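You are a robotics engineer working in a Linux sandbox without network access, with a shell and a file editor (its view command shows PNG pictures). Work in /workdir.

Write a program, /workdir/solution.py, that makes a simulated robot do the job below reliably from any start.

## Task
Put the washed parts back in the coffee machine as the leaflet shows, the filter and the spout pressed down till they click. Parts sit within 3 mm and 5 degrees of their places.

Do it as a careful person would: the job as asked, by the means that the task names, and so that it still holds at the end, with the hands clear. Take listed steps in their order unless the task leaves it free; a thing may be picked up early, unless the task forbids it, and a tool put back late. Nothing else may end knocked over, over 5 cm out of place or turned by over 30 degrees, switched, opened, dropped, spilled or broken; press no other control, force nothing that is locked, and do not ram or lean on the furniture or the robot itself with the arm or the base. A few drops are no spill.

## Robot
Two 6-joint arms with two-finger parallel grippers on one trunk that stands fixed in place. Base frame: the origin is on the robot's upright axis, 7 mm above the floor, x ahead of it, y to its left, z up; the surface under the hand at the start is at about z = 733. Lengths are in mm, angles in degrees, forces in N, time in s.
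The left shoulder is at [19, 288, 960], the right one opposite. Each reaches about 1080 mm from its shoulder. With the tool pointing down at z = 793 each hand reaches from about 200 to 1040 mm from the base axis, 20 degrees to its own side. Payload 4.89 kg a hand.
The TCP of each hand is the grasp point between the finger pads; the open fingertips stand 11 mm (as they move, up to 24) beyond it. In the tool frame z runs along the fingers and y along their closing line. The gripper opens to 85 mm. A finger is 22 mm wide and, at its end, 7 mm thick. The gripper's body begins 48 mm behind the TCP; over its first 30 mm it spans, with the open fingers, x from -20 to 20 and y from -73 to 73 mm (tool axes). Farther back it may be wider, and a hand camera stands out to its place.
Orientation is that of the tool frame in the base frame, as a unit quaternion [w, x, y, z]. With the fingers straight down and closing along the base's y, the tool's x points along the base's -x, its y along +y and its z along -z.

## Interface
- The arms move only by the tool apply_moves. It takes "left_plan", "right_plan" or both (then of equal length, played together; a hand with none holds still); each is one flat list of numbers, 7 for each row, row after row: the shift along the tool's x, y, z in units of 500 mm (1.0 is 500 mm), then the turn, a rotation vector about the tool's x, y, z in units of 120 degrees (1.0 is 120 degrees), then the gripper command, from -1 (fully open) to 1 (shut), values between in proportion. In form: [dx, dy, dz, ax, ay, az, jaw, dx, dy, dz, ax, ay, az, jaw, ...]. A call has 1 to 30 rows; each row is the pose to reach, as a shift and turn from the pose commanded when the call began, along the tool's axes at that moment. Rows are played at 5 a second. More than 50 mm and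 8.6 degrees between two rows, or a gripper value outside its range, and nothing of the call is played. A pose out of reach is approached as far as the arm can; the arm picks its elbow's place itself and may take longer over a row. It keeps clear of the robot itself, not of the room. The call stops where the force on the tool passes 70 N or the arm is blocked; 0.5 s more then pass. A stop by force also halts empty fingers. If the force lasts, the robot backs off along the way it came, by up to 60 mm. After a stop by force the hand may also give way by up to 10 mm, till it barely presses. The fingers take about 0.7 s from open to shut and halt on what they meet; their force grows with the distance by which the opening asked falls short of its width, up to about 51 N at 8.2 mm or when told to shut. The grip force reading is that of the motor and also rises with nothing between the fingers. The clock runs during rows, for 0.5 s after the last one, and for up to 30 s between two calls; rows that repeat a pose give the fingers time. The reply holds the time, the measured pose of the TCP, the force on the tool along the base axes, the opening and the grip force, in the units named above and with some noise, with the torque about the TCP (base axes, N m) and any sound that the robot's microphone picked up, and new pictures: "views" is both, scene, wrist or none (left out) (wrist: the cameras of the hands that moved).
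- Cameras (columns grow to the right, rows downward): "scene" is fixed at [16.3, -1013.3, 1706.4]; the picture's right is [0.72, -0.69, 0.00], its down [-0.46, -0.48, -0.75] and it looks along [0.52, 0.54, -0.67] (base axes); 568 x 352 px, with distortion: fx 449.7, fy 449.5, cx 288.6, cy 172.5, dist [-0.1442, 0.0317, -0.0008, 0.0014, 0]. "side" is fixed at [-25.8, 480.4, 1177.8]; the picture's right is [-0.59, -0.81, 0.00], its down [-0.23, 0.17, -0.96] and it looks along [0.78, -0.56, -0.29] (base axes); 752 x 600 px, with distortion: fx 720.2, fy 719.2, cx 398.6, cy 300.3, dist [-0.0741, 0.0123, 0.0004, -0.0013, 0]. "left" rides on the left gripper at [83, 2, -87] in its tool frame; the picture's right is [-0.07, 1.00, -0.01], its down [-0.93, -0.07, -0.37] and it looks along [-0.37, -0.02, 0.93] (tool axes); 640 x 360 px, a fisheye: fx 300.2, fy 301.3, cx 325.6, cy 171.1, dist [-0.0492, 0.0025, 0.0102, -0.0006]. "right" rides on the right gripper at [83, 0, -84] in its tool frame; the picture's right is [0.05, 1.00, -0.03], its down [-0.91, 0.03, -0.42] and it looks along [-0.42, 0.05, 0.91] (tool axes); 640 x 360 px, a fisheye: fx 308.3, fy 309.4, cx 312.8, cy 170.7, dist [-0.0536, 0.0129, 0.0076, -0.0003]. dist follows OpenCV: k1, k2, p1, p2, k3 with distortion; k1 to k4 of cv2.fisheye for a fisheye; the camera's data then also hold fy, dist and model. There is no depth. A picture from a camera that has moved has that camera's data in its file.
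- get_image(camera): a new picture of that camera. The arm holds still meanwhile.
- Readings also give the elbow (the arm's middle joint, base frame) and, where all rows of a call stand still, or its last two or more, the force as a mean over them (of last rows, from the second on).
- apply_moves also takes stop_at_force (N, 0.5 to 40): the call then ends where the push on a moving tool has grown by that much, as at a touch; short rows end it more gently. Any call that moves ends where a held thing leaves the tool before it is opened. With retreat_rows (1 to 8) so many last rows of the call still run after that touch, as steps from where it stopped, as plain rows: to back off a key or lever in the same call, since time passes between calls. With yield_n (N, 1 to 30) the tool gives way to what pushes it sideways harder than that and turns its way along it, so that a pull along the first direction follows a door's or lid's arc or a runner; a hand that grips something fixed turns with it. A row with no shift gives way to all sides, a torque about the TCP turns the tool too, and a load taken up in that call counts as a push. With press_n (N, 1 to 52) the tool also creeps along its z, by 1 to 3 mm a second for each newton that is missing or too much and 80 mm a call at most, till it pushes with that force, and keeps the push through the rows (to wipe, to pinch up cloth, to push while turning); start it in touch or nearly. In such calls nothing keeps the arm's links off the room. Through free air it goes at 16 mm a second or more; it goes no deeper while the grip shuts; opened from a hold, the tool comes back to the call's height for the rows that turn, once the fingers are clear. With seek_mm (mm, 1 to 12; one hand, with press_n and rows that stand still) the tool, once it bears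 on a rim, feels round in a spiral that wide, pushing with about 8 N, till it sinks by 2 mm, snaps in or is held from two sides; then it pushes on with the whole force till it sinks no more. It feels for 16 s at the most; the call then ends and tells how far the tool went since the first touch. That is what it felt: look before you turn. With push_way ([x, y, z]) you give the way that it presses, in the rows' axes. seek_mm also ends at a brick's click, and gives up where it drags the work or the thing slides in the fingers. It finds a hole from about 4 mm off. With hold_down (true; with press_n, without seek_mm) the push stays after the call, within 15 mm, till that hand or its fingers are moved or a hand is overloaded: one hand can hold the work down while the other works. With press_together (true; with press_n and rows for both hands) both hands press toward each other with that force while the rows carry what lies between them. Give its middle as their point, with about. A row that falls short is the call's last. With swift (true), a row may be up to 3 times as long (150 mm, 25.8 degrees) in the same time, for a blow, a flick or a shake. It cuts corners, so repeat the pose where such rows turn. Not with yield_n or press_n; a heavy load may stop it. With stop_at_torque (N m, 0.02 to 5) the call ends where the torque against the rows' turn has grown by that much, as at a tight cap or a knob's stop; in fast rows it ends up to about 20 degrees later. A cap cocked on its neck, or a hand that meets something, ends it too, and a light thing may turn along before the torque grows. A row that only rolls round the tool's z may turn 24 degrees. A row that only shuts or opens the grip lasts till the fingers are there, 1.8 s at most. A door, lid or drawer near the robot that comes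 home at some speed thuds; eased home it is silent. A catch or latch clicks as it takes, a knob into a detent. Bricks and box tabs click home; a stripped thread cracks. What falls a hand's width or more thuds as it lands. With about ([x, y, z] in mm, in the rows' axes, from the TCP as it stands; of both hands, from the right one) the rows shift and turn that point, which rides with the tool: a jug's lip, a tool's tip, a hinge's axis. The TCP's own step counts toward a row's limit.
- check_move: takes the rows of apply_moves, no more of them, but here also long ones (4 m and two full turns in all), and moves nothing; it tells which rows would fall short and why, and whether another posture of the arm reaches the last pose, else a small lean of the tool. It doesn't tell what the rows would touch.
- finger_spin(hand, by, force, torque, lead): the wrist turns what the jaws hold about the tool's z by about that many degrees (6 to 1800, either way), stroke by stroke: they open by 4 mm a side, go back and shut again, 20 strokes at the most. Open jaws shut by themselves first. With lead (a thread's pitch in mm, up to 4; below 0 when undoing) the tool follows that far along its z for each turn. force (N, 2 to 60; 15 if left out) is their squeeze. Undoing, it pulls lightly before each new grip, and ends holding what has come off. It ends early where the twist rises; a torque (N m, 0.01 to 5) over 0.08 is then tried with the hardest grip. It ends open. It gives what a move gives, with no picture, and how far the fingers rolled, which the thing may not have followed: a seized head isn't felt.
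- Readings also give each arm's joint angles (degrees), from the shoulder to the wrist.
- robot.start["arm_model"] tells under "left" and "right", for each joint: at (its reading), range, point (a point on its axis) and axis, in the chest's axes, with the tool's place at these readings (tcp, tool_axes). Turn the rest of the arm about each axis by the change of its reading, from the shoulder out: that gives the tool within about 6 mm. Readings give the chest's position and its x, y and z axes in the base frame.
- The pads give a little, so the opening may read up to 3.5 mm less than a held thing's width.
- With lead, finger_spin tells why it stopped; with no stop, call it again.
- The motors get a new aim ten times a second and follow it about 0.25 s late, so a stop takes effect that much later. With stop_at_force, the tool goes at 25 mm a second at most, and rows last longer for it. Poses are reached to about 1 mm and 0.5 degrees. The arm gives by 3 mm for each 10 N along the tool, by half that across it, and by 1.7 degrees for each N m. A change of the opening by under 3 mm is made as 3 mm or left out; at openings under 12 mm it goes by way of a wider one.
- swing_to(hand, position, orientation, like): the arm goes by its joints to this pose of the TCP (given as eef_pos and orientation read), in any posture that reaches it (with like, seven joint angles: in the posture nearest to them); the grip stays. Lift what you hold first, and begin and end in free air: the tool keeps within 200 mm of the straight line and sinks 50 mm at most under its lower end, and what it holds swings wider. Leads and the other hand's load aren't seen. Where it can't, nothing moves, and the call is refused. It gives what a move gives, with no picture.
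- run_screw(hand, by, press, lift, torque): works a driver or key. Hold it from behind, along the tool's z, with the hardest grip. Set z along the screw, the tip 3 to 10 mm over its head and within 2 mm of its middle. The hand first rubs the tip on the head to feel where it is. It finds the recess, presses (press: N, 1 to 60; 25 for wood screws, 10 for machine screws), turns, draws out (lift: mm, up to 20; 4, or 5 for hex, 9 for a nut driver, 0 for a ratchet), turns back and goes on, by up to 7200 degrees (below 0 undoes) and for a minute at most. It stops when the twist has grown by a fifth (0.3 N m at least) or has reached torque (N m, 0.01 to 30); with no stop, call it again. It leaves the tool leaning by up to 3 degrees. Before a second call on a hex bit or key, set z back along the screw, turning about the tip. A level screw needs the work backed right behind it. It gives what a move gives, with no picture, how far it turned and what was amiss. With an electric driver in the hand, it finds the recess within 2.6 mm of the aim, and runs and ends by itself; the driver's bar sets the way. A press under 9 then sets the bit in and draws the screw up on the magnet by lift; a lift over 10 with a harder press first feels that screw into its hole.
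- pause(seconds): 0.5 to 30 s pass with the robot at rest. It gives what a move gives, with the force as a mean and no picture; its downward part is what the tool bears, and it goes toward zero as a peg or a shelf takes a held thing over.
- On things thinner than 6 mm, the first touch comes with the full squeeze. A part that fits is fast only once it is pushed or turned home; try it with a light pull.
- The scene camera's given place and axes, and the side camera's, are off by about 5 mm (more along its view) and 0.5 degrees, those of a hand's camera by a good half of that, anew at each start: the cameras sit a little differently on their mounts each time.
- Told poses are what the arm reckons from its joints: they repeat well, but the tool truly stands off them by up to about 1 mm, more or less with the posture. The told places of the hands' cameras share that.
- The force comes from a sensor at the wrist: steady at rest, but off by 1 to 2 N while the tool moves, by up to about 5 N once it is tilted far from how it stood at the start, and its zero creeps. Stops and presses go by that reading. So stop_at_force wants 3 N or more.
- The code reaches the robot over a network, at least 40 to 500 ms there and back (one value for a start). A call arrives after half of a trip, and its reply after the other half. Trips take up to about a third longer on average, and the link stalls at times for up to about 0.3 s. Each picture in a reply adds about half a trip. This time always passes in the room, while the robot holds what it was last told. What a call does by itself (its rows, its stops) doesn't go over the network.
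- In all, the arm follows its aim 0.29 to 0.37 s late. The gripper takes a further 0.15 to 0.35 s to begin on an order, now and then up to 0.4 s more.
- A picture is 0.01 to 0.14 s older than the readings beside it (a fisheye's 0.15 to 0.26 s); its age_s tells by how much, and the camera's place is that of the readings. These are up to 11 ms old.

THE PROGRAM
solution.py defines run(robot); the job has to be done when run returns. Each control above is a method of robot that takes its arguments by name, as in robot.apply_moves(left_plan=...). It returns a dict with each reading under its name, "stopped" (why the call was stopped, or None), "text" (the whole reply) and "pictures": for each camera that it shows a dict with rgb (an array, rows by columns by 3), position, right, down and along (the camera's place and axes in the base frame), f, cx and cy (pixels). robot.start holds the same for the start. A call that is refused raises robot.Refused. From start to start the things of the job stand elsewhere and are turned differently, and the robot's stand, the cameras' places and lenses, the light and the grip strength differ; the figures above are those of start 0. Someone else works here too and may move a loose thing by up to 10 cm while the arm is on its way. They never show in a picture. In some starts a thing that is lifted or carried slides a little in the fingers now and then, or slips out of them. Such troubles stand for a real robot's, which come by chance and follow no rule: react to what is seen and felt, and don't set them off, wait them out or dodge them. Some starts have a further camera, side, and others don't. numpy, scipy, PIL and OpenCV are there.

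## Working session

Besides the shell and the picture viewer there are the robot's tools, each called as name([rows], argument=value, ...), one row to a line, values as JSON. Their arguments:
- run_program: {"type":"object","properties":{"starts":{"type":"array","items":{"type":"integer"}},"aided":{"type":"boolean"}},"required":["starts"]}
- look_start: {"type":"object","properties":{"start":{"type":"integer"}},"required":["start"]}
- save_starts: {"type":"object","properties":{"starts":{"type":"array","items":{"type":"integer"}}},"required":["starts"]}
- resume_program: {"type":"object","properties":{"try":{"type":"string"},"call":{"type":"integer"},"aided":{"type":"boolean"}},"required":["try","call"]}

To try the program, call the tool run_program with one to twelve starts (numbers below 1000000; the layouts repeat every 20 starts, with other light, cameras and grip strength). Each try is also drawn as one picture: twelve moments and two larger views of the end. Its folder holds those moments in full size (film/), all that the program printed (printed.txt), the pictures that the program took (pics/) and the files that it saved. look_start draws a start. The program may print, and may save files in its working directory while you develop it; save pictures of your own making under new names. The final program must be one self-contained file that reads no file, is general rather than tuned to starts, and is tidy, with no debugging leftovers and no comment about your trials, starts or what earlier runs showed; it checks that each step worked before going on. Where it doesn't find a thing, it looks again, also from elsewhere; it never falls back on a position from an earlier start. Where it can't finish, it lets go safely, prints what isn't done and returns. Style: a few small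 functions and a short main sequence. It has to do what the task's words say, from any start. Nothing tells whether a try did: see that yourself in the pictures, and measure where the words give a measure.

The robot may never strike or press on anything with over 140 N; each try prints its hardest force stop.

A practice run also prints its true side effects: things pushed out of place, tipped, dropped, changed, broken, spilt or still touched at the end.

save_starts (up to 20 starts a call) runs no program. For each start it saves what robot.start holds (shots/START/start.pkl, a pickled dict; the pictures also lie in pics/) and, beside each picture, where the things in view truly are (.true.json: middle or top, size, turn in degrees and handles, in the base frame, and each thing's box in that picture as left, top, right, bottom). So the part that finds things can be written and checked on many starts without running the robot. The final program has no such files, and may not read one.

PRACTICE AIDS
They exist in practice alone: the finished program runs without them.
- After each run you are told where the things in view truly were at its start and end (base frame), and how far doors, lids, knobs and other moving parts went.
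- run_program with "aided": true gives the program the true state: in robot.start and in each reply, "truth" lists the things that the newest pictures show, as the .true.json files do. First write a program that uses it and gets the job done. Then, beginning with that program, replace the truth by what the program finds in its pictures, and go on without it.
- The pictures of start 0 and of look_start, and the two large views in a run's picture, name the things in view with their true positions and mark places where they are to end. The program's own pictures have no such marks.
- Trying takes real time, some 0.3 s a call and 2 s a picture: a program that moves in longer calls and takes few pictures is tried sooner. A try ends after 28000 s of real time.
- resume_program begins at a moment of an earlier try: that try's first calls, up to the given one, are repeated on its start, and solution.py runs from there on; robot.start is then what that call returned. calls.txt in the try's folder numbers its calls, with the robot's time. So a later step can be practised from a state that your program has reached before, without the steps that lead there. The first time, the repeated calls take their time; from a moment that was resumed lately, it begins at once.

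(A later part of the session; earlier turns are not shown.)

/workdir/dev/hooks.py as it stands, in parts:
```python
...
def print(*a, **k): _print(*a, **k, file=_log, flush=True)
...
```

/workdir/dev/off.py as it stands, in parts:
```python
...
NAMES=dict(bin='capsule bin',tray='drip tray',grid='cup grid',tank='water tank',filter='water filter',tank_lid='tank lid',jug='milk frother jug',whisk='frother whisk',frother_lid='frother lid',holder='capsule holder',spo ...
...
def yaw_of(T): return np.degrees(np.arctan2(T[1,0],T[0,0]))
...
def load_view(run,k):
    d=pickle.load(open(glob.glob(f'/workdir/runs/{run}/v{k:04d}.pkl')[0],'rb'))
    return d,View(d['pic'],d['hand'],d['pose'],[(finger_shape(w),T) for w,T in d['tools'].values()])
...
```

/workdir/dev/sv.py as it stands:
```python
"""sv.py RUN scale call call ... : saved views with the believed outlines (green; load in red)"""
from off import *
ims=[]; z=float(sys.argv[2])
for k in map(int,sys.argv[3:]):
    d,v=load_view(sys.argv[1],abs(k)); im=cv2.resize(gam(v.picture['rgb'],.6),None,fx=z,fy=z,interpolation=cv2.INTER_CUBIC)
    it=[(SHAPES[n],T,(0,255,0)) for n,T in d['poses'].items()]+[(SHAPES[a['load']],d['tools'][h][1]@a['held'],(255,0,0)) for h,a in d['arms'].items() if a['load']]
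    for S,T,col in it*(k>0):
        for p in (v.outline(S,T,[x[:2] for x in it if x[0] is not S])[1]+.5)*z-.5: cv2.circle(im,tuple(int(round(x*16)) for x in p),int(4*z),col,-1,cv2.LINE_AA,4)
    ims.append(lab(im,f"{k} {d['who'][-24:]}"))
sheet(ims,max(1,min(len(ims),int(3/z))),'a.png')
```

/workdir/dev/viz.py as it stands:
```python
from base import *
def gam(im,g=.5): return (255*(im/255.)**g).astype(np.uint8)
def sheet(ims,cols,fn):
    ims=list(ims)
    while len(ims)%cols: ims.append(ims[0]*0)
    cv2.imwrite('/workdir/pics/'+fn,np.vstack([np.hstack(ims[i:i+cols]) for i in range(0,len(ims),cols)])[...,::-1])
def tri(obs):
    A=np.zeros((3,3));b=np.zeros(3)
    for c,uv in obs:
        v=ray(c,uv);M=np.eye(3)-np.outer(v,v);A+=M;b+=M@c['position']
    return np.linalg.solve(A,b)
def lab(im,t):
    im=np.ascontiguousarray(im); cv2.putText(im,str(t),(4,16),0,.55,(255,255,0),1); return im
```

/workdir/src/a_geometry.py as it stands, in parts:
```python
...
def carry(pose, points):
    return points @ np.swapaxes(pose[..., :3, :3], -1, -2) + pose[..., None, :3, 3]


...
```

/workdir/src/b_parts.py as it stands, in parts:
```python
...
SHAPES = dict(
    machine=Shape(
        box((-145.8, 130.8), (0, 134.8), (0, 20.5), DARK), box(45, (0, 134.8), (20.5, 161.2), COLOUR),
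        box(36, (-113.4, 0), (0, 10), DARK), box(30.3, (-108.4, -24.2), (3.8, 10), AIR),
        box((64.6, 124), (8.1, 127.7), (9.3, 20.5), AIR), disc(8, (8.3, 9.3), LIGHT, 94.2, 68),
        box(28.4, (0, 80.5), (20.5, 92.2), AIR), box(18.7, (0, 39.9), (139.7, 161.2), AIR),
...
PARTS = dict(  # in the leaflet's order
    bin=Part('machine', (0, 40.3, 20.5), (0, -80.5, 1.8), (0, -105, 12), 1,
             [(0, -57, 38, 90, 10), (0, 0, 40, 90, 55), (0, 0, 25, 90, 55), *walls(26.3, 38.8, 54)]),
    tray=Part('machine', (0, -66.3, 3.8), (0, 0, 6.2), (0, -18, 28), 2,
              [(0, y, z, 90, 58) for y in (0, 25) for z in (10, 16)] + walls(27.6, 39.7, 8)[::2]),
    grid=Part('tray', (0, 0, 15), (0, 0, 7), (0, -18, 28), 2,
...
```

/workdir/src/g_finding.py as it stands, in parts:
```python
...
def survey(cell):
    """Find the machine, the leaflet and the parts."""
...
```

```bash
cd /workdir && awk '$1>=141 && $1<=149 || $1>=197 && $1<=206' runs/017_start2/replies.txt | cut -c1-230; echo; awk '$1>=155 && $1<=175' runs/017_start3/replies.txt | cut -c1-330; cd dev; python3 sv.py 017_start2 1.5 142 145 161 164
```

```text
141 439.6 (2.8) pick/travel/follow {} [806.1, -249.9, 822.3] F [-0.2, 0.3, 0.4] w 74.8 elbow 72.0
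142 441.2 (1.6) _v/view/picture {'views': 'wrist'} [806.1, -249.8, 822.4] F [-0.4, 0.2, 0.1] w 74.8 elbow 72.0
143 443.7 (1.4) install/pick/slide {'stop_at_force': 8} [807.7, -248.5, 802.6] F [-0.4, 0.2, -0.2] w 74.8 elbow 71.8
144 446.7 (1.7) install/pick/slide {'stop_at_force': 6} [808.1, -248.6, 767.3] F [-0.6, 0.4, 0.0] w 74.8 elbow 72.9
145 448.2 (1.3) _v/view/picture {'views': 'wrist'} [808.1, -248.6, 767.4] F [-0.2, 0.7, 0.2] w 74.8 elbow 72.9
146 450.0 (0.9) install/pick/slide {'stop_at_force': 8} [807.6, -249.4, 767.5] F [-0.4, 0.6, -0.7] w 74.8 elbow 73.1
147 453.1 (2.3) install/pick/grip {} [808.9, -249.6, 773.7] F [-0.1, 1.0, 11.2] w 0.0 elbow 73.2
148 456.1 (1.9) install/pick/grip {} [808.5, -249.7, 773.5] F [-0.3, 0.2, -0.8] w 74.5 elbow 73.3
149 459.8 (1.9) install/pick/slide {'stop_at_force': 30} [807.9, -249.8, 822.5] F [-0.6, 0.1, -0.5] w 74.5 elbow 72.0
197 598.5 (1.5) _v/view/picture {'views': 'wrist'} [838.7, -133.6, 908.4] F [0.6, 0.5, 0.7] w 85.3 elbow 28.0
198 604.8 (3.3) pick/travel/follow {} [806.8, -249.1, 821.5] F [-0.2, 0.4, -0.6] w 74.5 elbow 71.8
199 606.3 (1.6) _v/view/picture {'views': 'wrist'} [806.8, -249.1, 821.5] F [-0.2, 0.3, -0.8] w 74.5 elbow 71.8
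200 608.7 (1.3) install/pick/slide {'stop_at_force': 8} [807.7, -249.6, 802.4] F [-0.2, 0.6, -0.6] w 74.5 elbow 72.3
201 611.6 (1.5) install/pick/slide {'stop_at_force': 6} [807.5, -249.2, 767.4] F [-0.5, 0.4, -0.4] w 74.5 elbow 73.1
202 613.1 (1.4) _v/view/picture {'views': 'wrist'} [807.5, -249.2, 767.5] F [-0.3, 0.3, -0.4] w 74.5 elbow 73.1
203 614.9 (0.8) install/pick/slide {'stop_at_force': 8} [808.1, -248.6, 767.2] F [-0.4, 0.2, -0.2] w 74.5 elbow 72.4
204 617.1 (1.7) install/pick/grip {} [807.9, -249.4, 773.7] F [-1.0, 0.2, 0.8] w 0.0 elbow 72.2 stopped in row 1 (right hand): the held thing left the tool; the commanded pose is now the measured one
205 619.7 (1.8) install/pick/grip {} [807.9, -249.4, 773.4] F [-0.4, 0.4, -0.5] w 73.9 elbow 72.3
206 623.5 (2.1) install/pick/slide {'stop_at_force': 30} [808.8, -249.3, 828.1] F [-0.8, 0.6, -1.1] w 73.9 elbow 70.3

155 400.6 (4.8) install/seat/slide {'stop_at_force': 8} [860.3, -355.1, 890.9] F [0.1, 0.2, -0.8] w 12.8 elbow 58.0
156 401.9 (1.7) _v/view/picture {'views': 'wrist'} [860.3, -355.1, 891.0] F [-0.2, 0.4, -0.7] w 12.8 elbow 58.0
157 403.8 (1.7) install/seat/slide {'stop_at_force': 8} [860.5, -354.1, 886.7] F [0.6, 0.3, -1.1] w 12.8 elbow 57.2
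158 405.4 (1.9) install/seat/slide {'stop_at_force': 7} [860.0, -353.6, 885.0] F [0.6, 0.0, 0.2] w 12.8 elbow 57.4 stopped in row 5 (right hand): the force on the tool changed by as much as was asked; the commanded pose now lies on the row's line, as far along as the tool got
159 408.4 (4.4) run/install/seat {'press_n': 10, 'seek_mm': 4, 'push_way': [-0.04765660570205028, -0.00876260744526744, 0.9988253424116347]} [860.4, -354.4, 874.1] F [0.0, 0.3, 0.6] w 12.8 elbow 58.5 the right tool went since the first touch: [0.1, -0.8, -10.7] stopped in row 3 (right hand): it sank and bears again, or is held f
160 410.4 (1.6) seat/release/grip {} [860.3, -354.3, 873.4] F [0.6, 0.5, -0.3] w 20.4 elbow 58.5
161 413.9 (1.9) seat/release/slide {'stop_at_force': 20} [860.9, -352.4, 928.3] F [0.5, -0.1, -0.5] w 20.4 elbow 54.2
162 415.2 (1.3) _v/view/picture {'views': 'wrist'} [860.9, -352.4, 928.3] F [0.4, 0.2, -0.9] w 20.4 elbow 54.2
163 422.7 (4.5) push/travel/follow {} [859.5, -356.9, 919.5] F [0.1, 0.2, -0.3] w 0.0 elbow 56.8
164 424.6 (1.3) install/push/slide {'stop_at_force': 8} [860.5, -357.6, 900.2] F [0.1, 0.3, -0.6] w 0.0 elbow 58.0
165 431.2 (8.8) install/push/slide {'stop_at_force': 40} [861.3, -358.0, 895.9] F [-0.2, 0.4, 1.0] w 0.0 elbow 58.4 heard: snap stopped in row 30 (right hand): the force on the tool changed by as much as was asked; the commanded pose now lies on the row's line, as far along as the tool got
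166 433.4 (2.0) install/push/slide {'stop_at_force': 30} [860.5, -357.7, 918.1] F [0.3, 0.8, -0.4] w 0.0 elbow 56.5
167 438.1 (2.6) pick/travel/follow {} [842.0, -492.8, 836.2] F [0.1, 0.5, -0.2] w 73.9 elbow 66.1
168 439.4 (1.3) _v/view/picture {'views': 'wrist'} [842.0, -492.8, 836.3] F [-0.1, 0.6, 0.2] w 73.9 elbow 66.1
169 441.4 (1.1) install/pick/slide {'stop_at_force': 8} [844.3, -493.5, 817.7] F [0.2, -0.3, -0.3] w 73.9 elbow 66.4
170 444.1 (1.6) install/pick/slide {'stop_at_force': 6} [844.6, -492.6, 782.7] F [0.2, 0.1, -0.5] w 73.9 elbow 67.4
171 445.5 (1.3) _v/view/picture {'views': 'wrist'} [844.6, -492.6, 782.8] F [0.2, 0.4, -0.5] w 73.9 elbow 67.4
172 446.9 (0.7) install/pick/slide {'stop_at_force': 8} [844.0, -492.5, 781.5] F [0.3, -0.2, 0.1] w 73.9 elbow 68.0
173 449.6 (2.2) install/pick/grip {} [844.7, -492.3, 788.5] F [-1.7, -0.1, 12.2] w 0.0 elbow 67.7
174 452.4 (1.8) install/pick/grip {} [844.6, -492.3, 788.4] F [0.2, 0.2, -0.5] w 74.3 elbow 67.7
175 455.9 (1.8) install/pick/slide {'stop_at_force': 30} [843.6, -492.3, 837.0] F [0.6, 0.5, -0.7] w 74.3 elbow 66.2
```

View /workdir/pics/a.png

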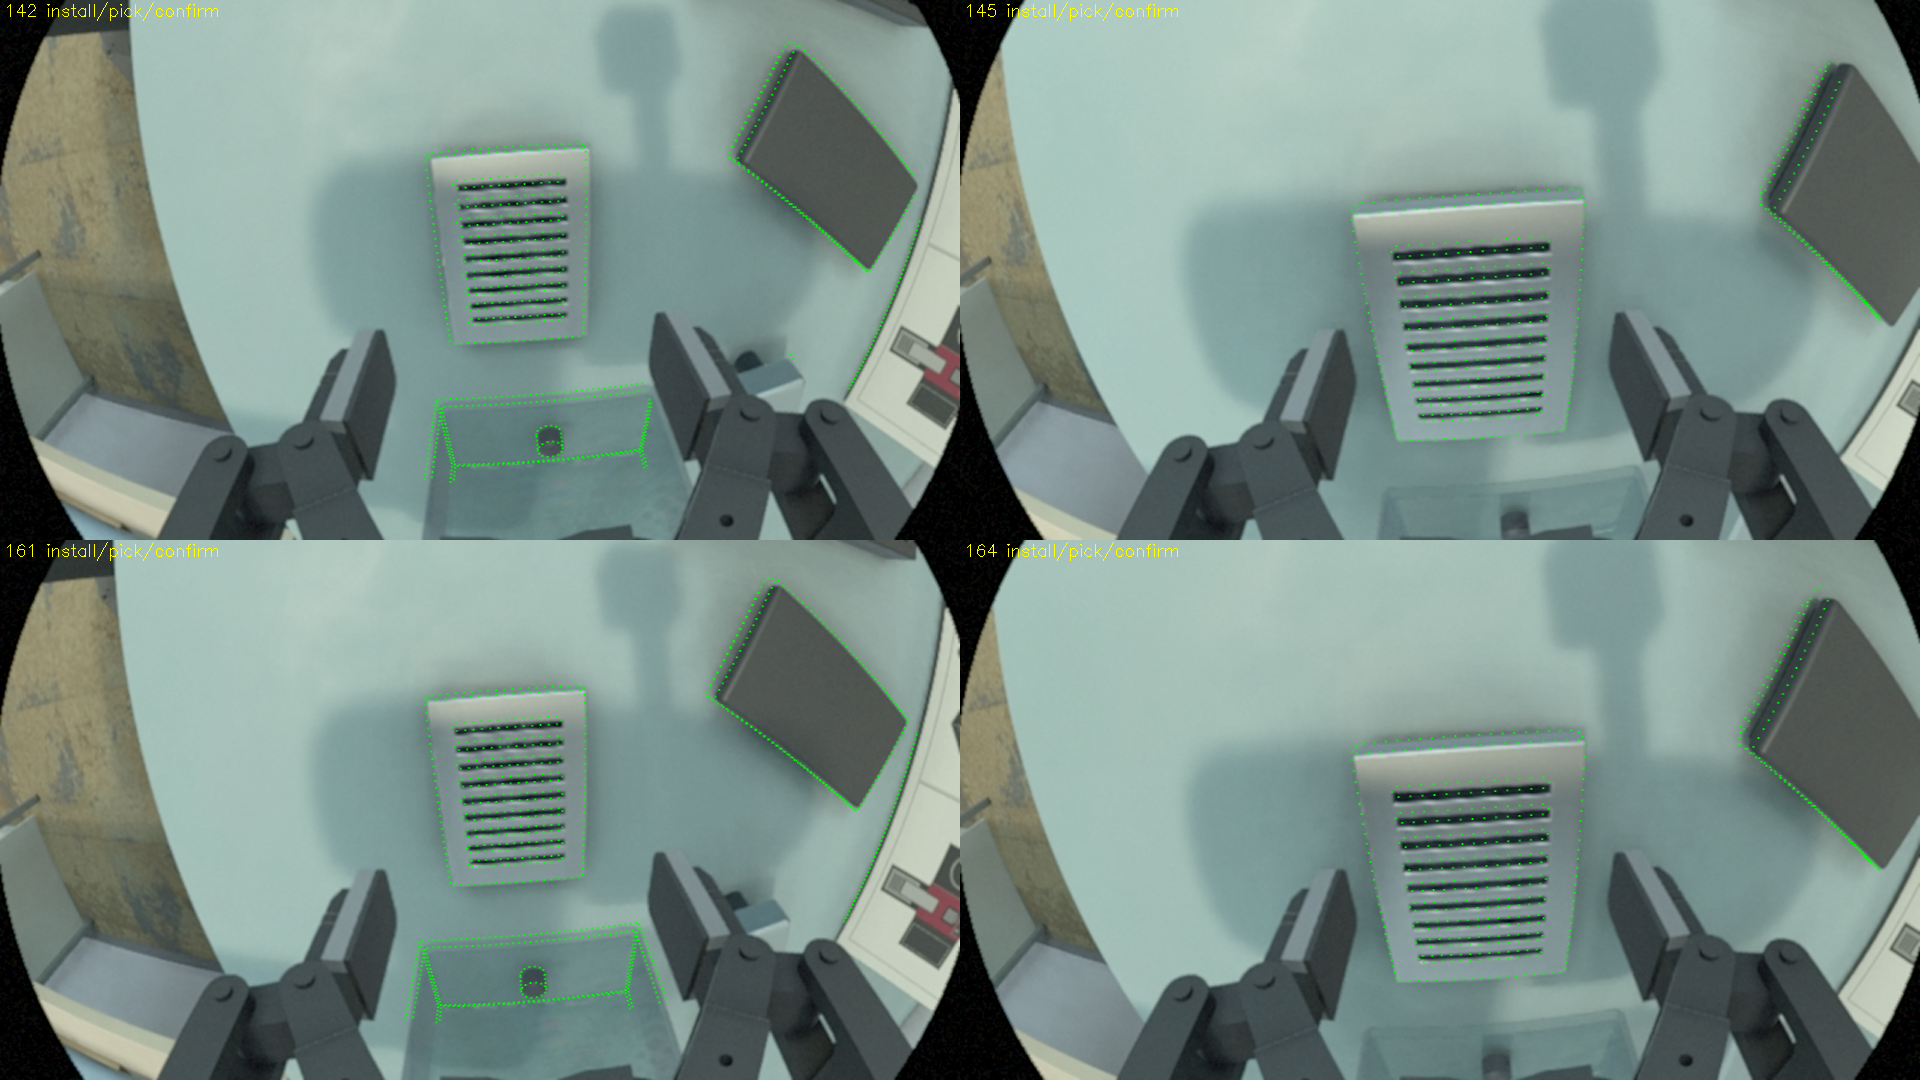

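```bash
cd /workdir/dev && python3 - <<'E'
from off import *
d,v=load_view('017_start3',162)
for n in ('coffee machine','water filter','water tank'): print(d['truth'].get(n))
t=pickle.load(open('/workdir/runs/010_start3/survey.pkl','rb'))['truth']
for n in PARTS: print(n,t[NAMES[n]]['size'],SHAPES[n].high-SHAPES[n].low)
E
ls ../runs/017_start2/v01[0-2]*; python3 sv.py 017_start2 1.5 106 112 115 120
```

```text
{'name': 'coffee machine', 'centre': [820.0, -248.0, 831.0], 'size': [277.0, 248.0, 162.0], 'yaw': -100.0, 'tilt': 0, 'foot_top_z': [750.0, 912.0]}
{'name': 'water filter', 'centre': [859.0, -357.0, 819.0], 'size': [34.0, 34.0, 108.0], 'yaw': 48.0, 'tilt': 0, 'foot_top_z': [765.0, 873.0]}
{'name': 'water tank', 'centre': [859.0, -358.0, 822.0], 'size': [58.0, 118.0, 125.0], 'yaw': 81.0, 'tilt': 0, 'foot_top_z': [760.0, 885.0]}
bin [55.0, 101.0, 68.0] [ 55. 101.  68.]
tray [58.0, 82.0, 22.0] [58. 82. 22.]
grid [58.0, 82.0, 15.0] [58. 82. 15.]
tank [58.0, 118.0, 125.0] [ 58. 118. 125.]
filter [34.0, 34.0, 108.0] [ 34.  34. 108.]
tank_lid [58.0, 118.0, 15.0] [ 58. 118.  15.]
jug [103.0, 70.0, 80.0] [103.  70.  80.]
whisk [33.0, 33.0, 66.0] [32. 32. 66.]
frother_lid [72.0, 72.0, 30.0] [72. 72. 30.]
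holder [38.0, 38.0, 52.0] [38. 38. 52.]
spout [36.0, 101.0, 42.0] [ 36.  100.8  42. ]
../runs/017_start2/v0103.pkl
../runs/017_start2/v0106.pkl
../runs/017_start2/v0112.pkl
../runs/017_start2/v0115.pkl
../runs/017_start2/v0121.pkl
../runs/017_start2/v0124.pkl
../runs/017_start2/v0127.pklTraceback (most recent call last):
  File "/workdir/dev/sv.py", line 5, in <module>
    d,v=load_view(sys.argv[1],abs(k)); im=cv2.resize(gam(v.picture['rgb'],.6),None,fx=z,fy=z,interpolation=cv2.INTER_CUBIC)
        ~~~~~~~~~^^^^^^^^^^^^^^^^^^^^
  File "/workdir/dev/off.py", line 27, in load_view
    d=pickle.load(open(glob.glob(f'/workdir/runs/{run}/v{k:04d}.pkl')[0],'rb'))
                       ~~~~~~~~~~~~~~~~~~~~~~~~~~~~~~~~~~~~~~~~~~~~~~^^^
IndexError: list index out of range
```

View /workdir/pics/a.png

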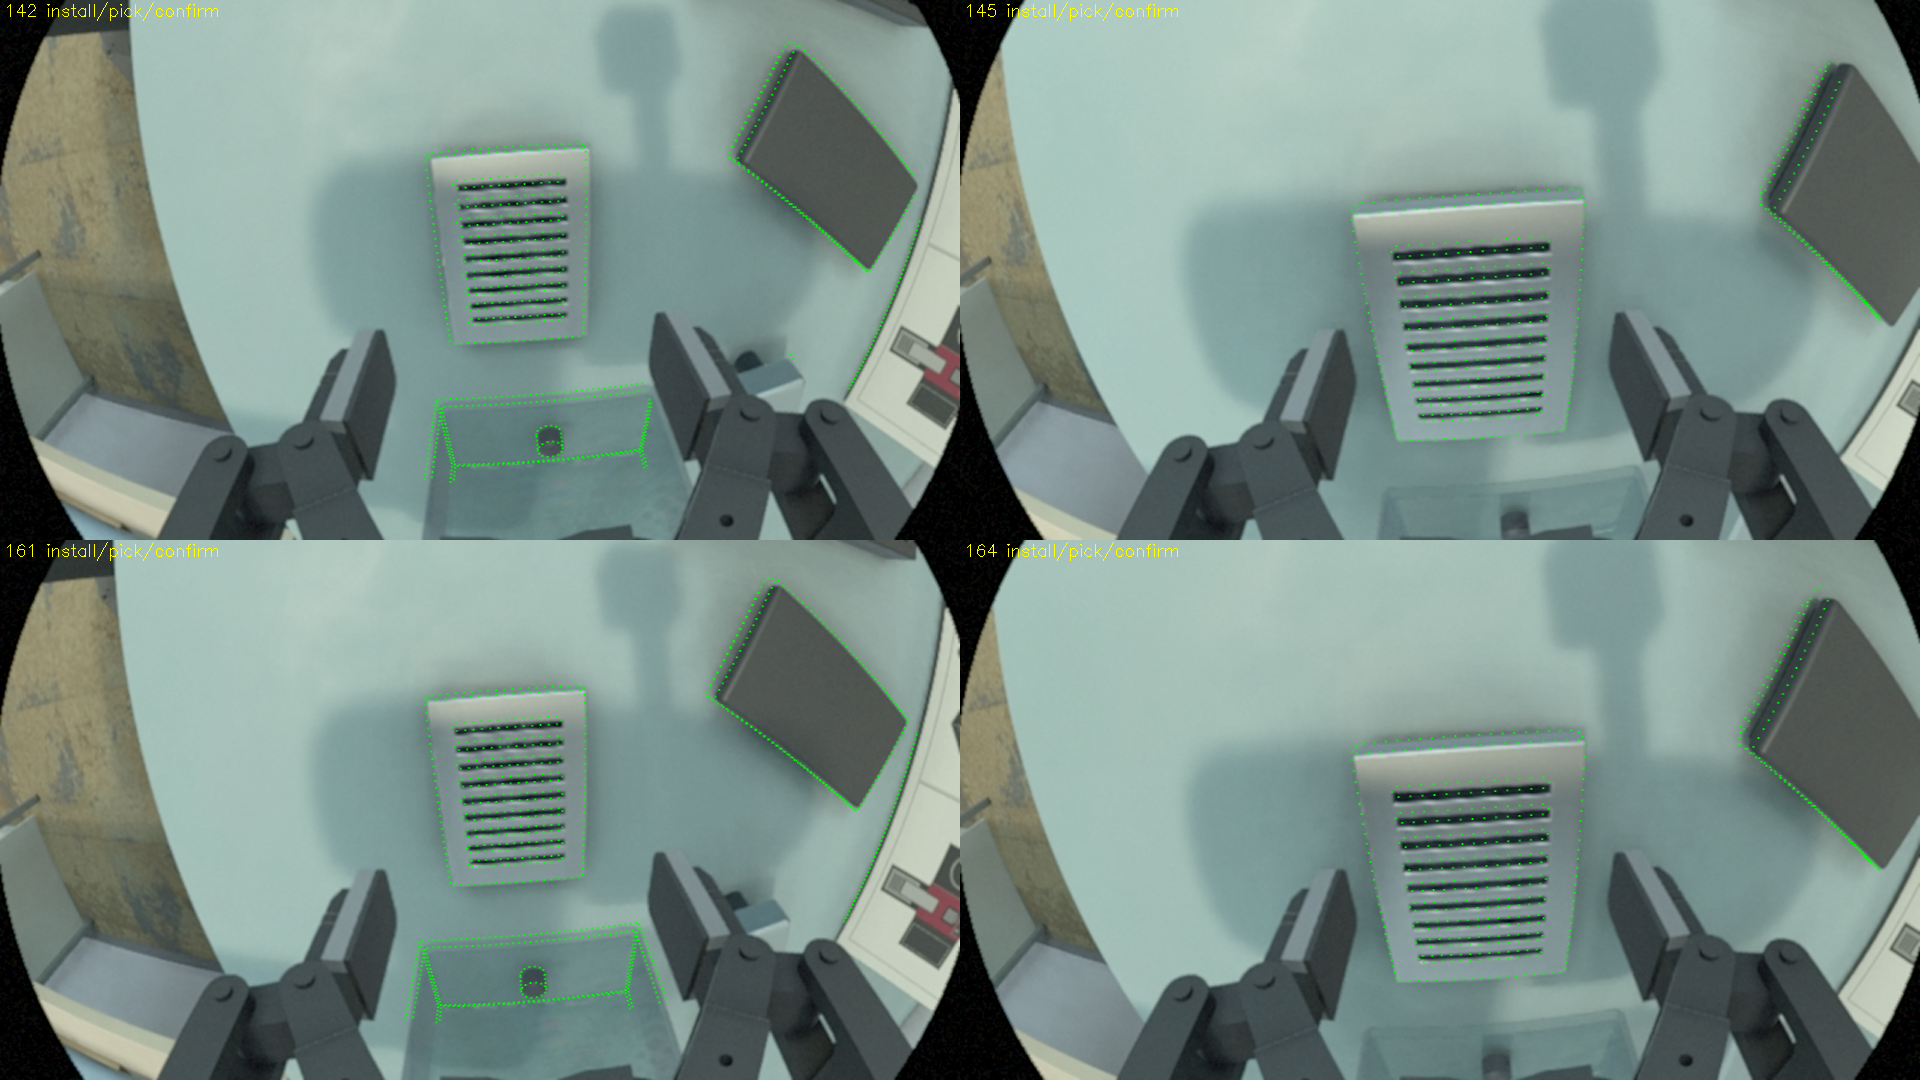

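```bash
cd /workdir/dev && python3 sv.py 017_start2 1.5 103 106 115 121; python3 - <<'E'
from off import *
for k in (95,98,103,106,112,115,121):
    d,v=load_view('017_start2',k); t=d['truth']['capsule bin']; a=d['arms']['left']
    P=d['tools']['left'][1]@a['held'] if a['load'] else d['poses']['bin']
    print(k,t['centre'],t['yaw'],t['tilt'],t['foot_top_z'],carry(P,SHAPES['bin'].centre)[0],yaw_of(P))
E
```

```text
95 [698.0, 52.0, 775.0] -151.0 13 [730.0, 820.0] [694.93  57.64 769.26] -150.56042198638175
98 [698.0, 52.0, 775.0] -151.0 13 [730.0, 820.0] [690.47  58.38 769.26] -154.84663969636412
103 [776.0, 3.0, 799.0] -84.0 6 [760.0, 838.0] [770.26   1.48 802.14] -84.74935124854262
106 [793.0, 5.0, 788.0] -84.0 2 [752.0, 824.0] [790.02   4.43 792.15] -84.2970134648769
112 [773.0, 3.0, 794.0] -84.0 4 [756.0, 831.0] [772.95   2.23 801.86] -84.3216261436668
115 [791.0, 4.0, 791.0] -85.0 1 [756.0, 825.0] [790.17   3.41 792.09] -84.7658826025982
121 [876.0, 12.0, 792.0] -84.0 0 [758.0, 826.0] [876.9   12.53 792.28] -84.34495659547262
```

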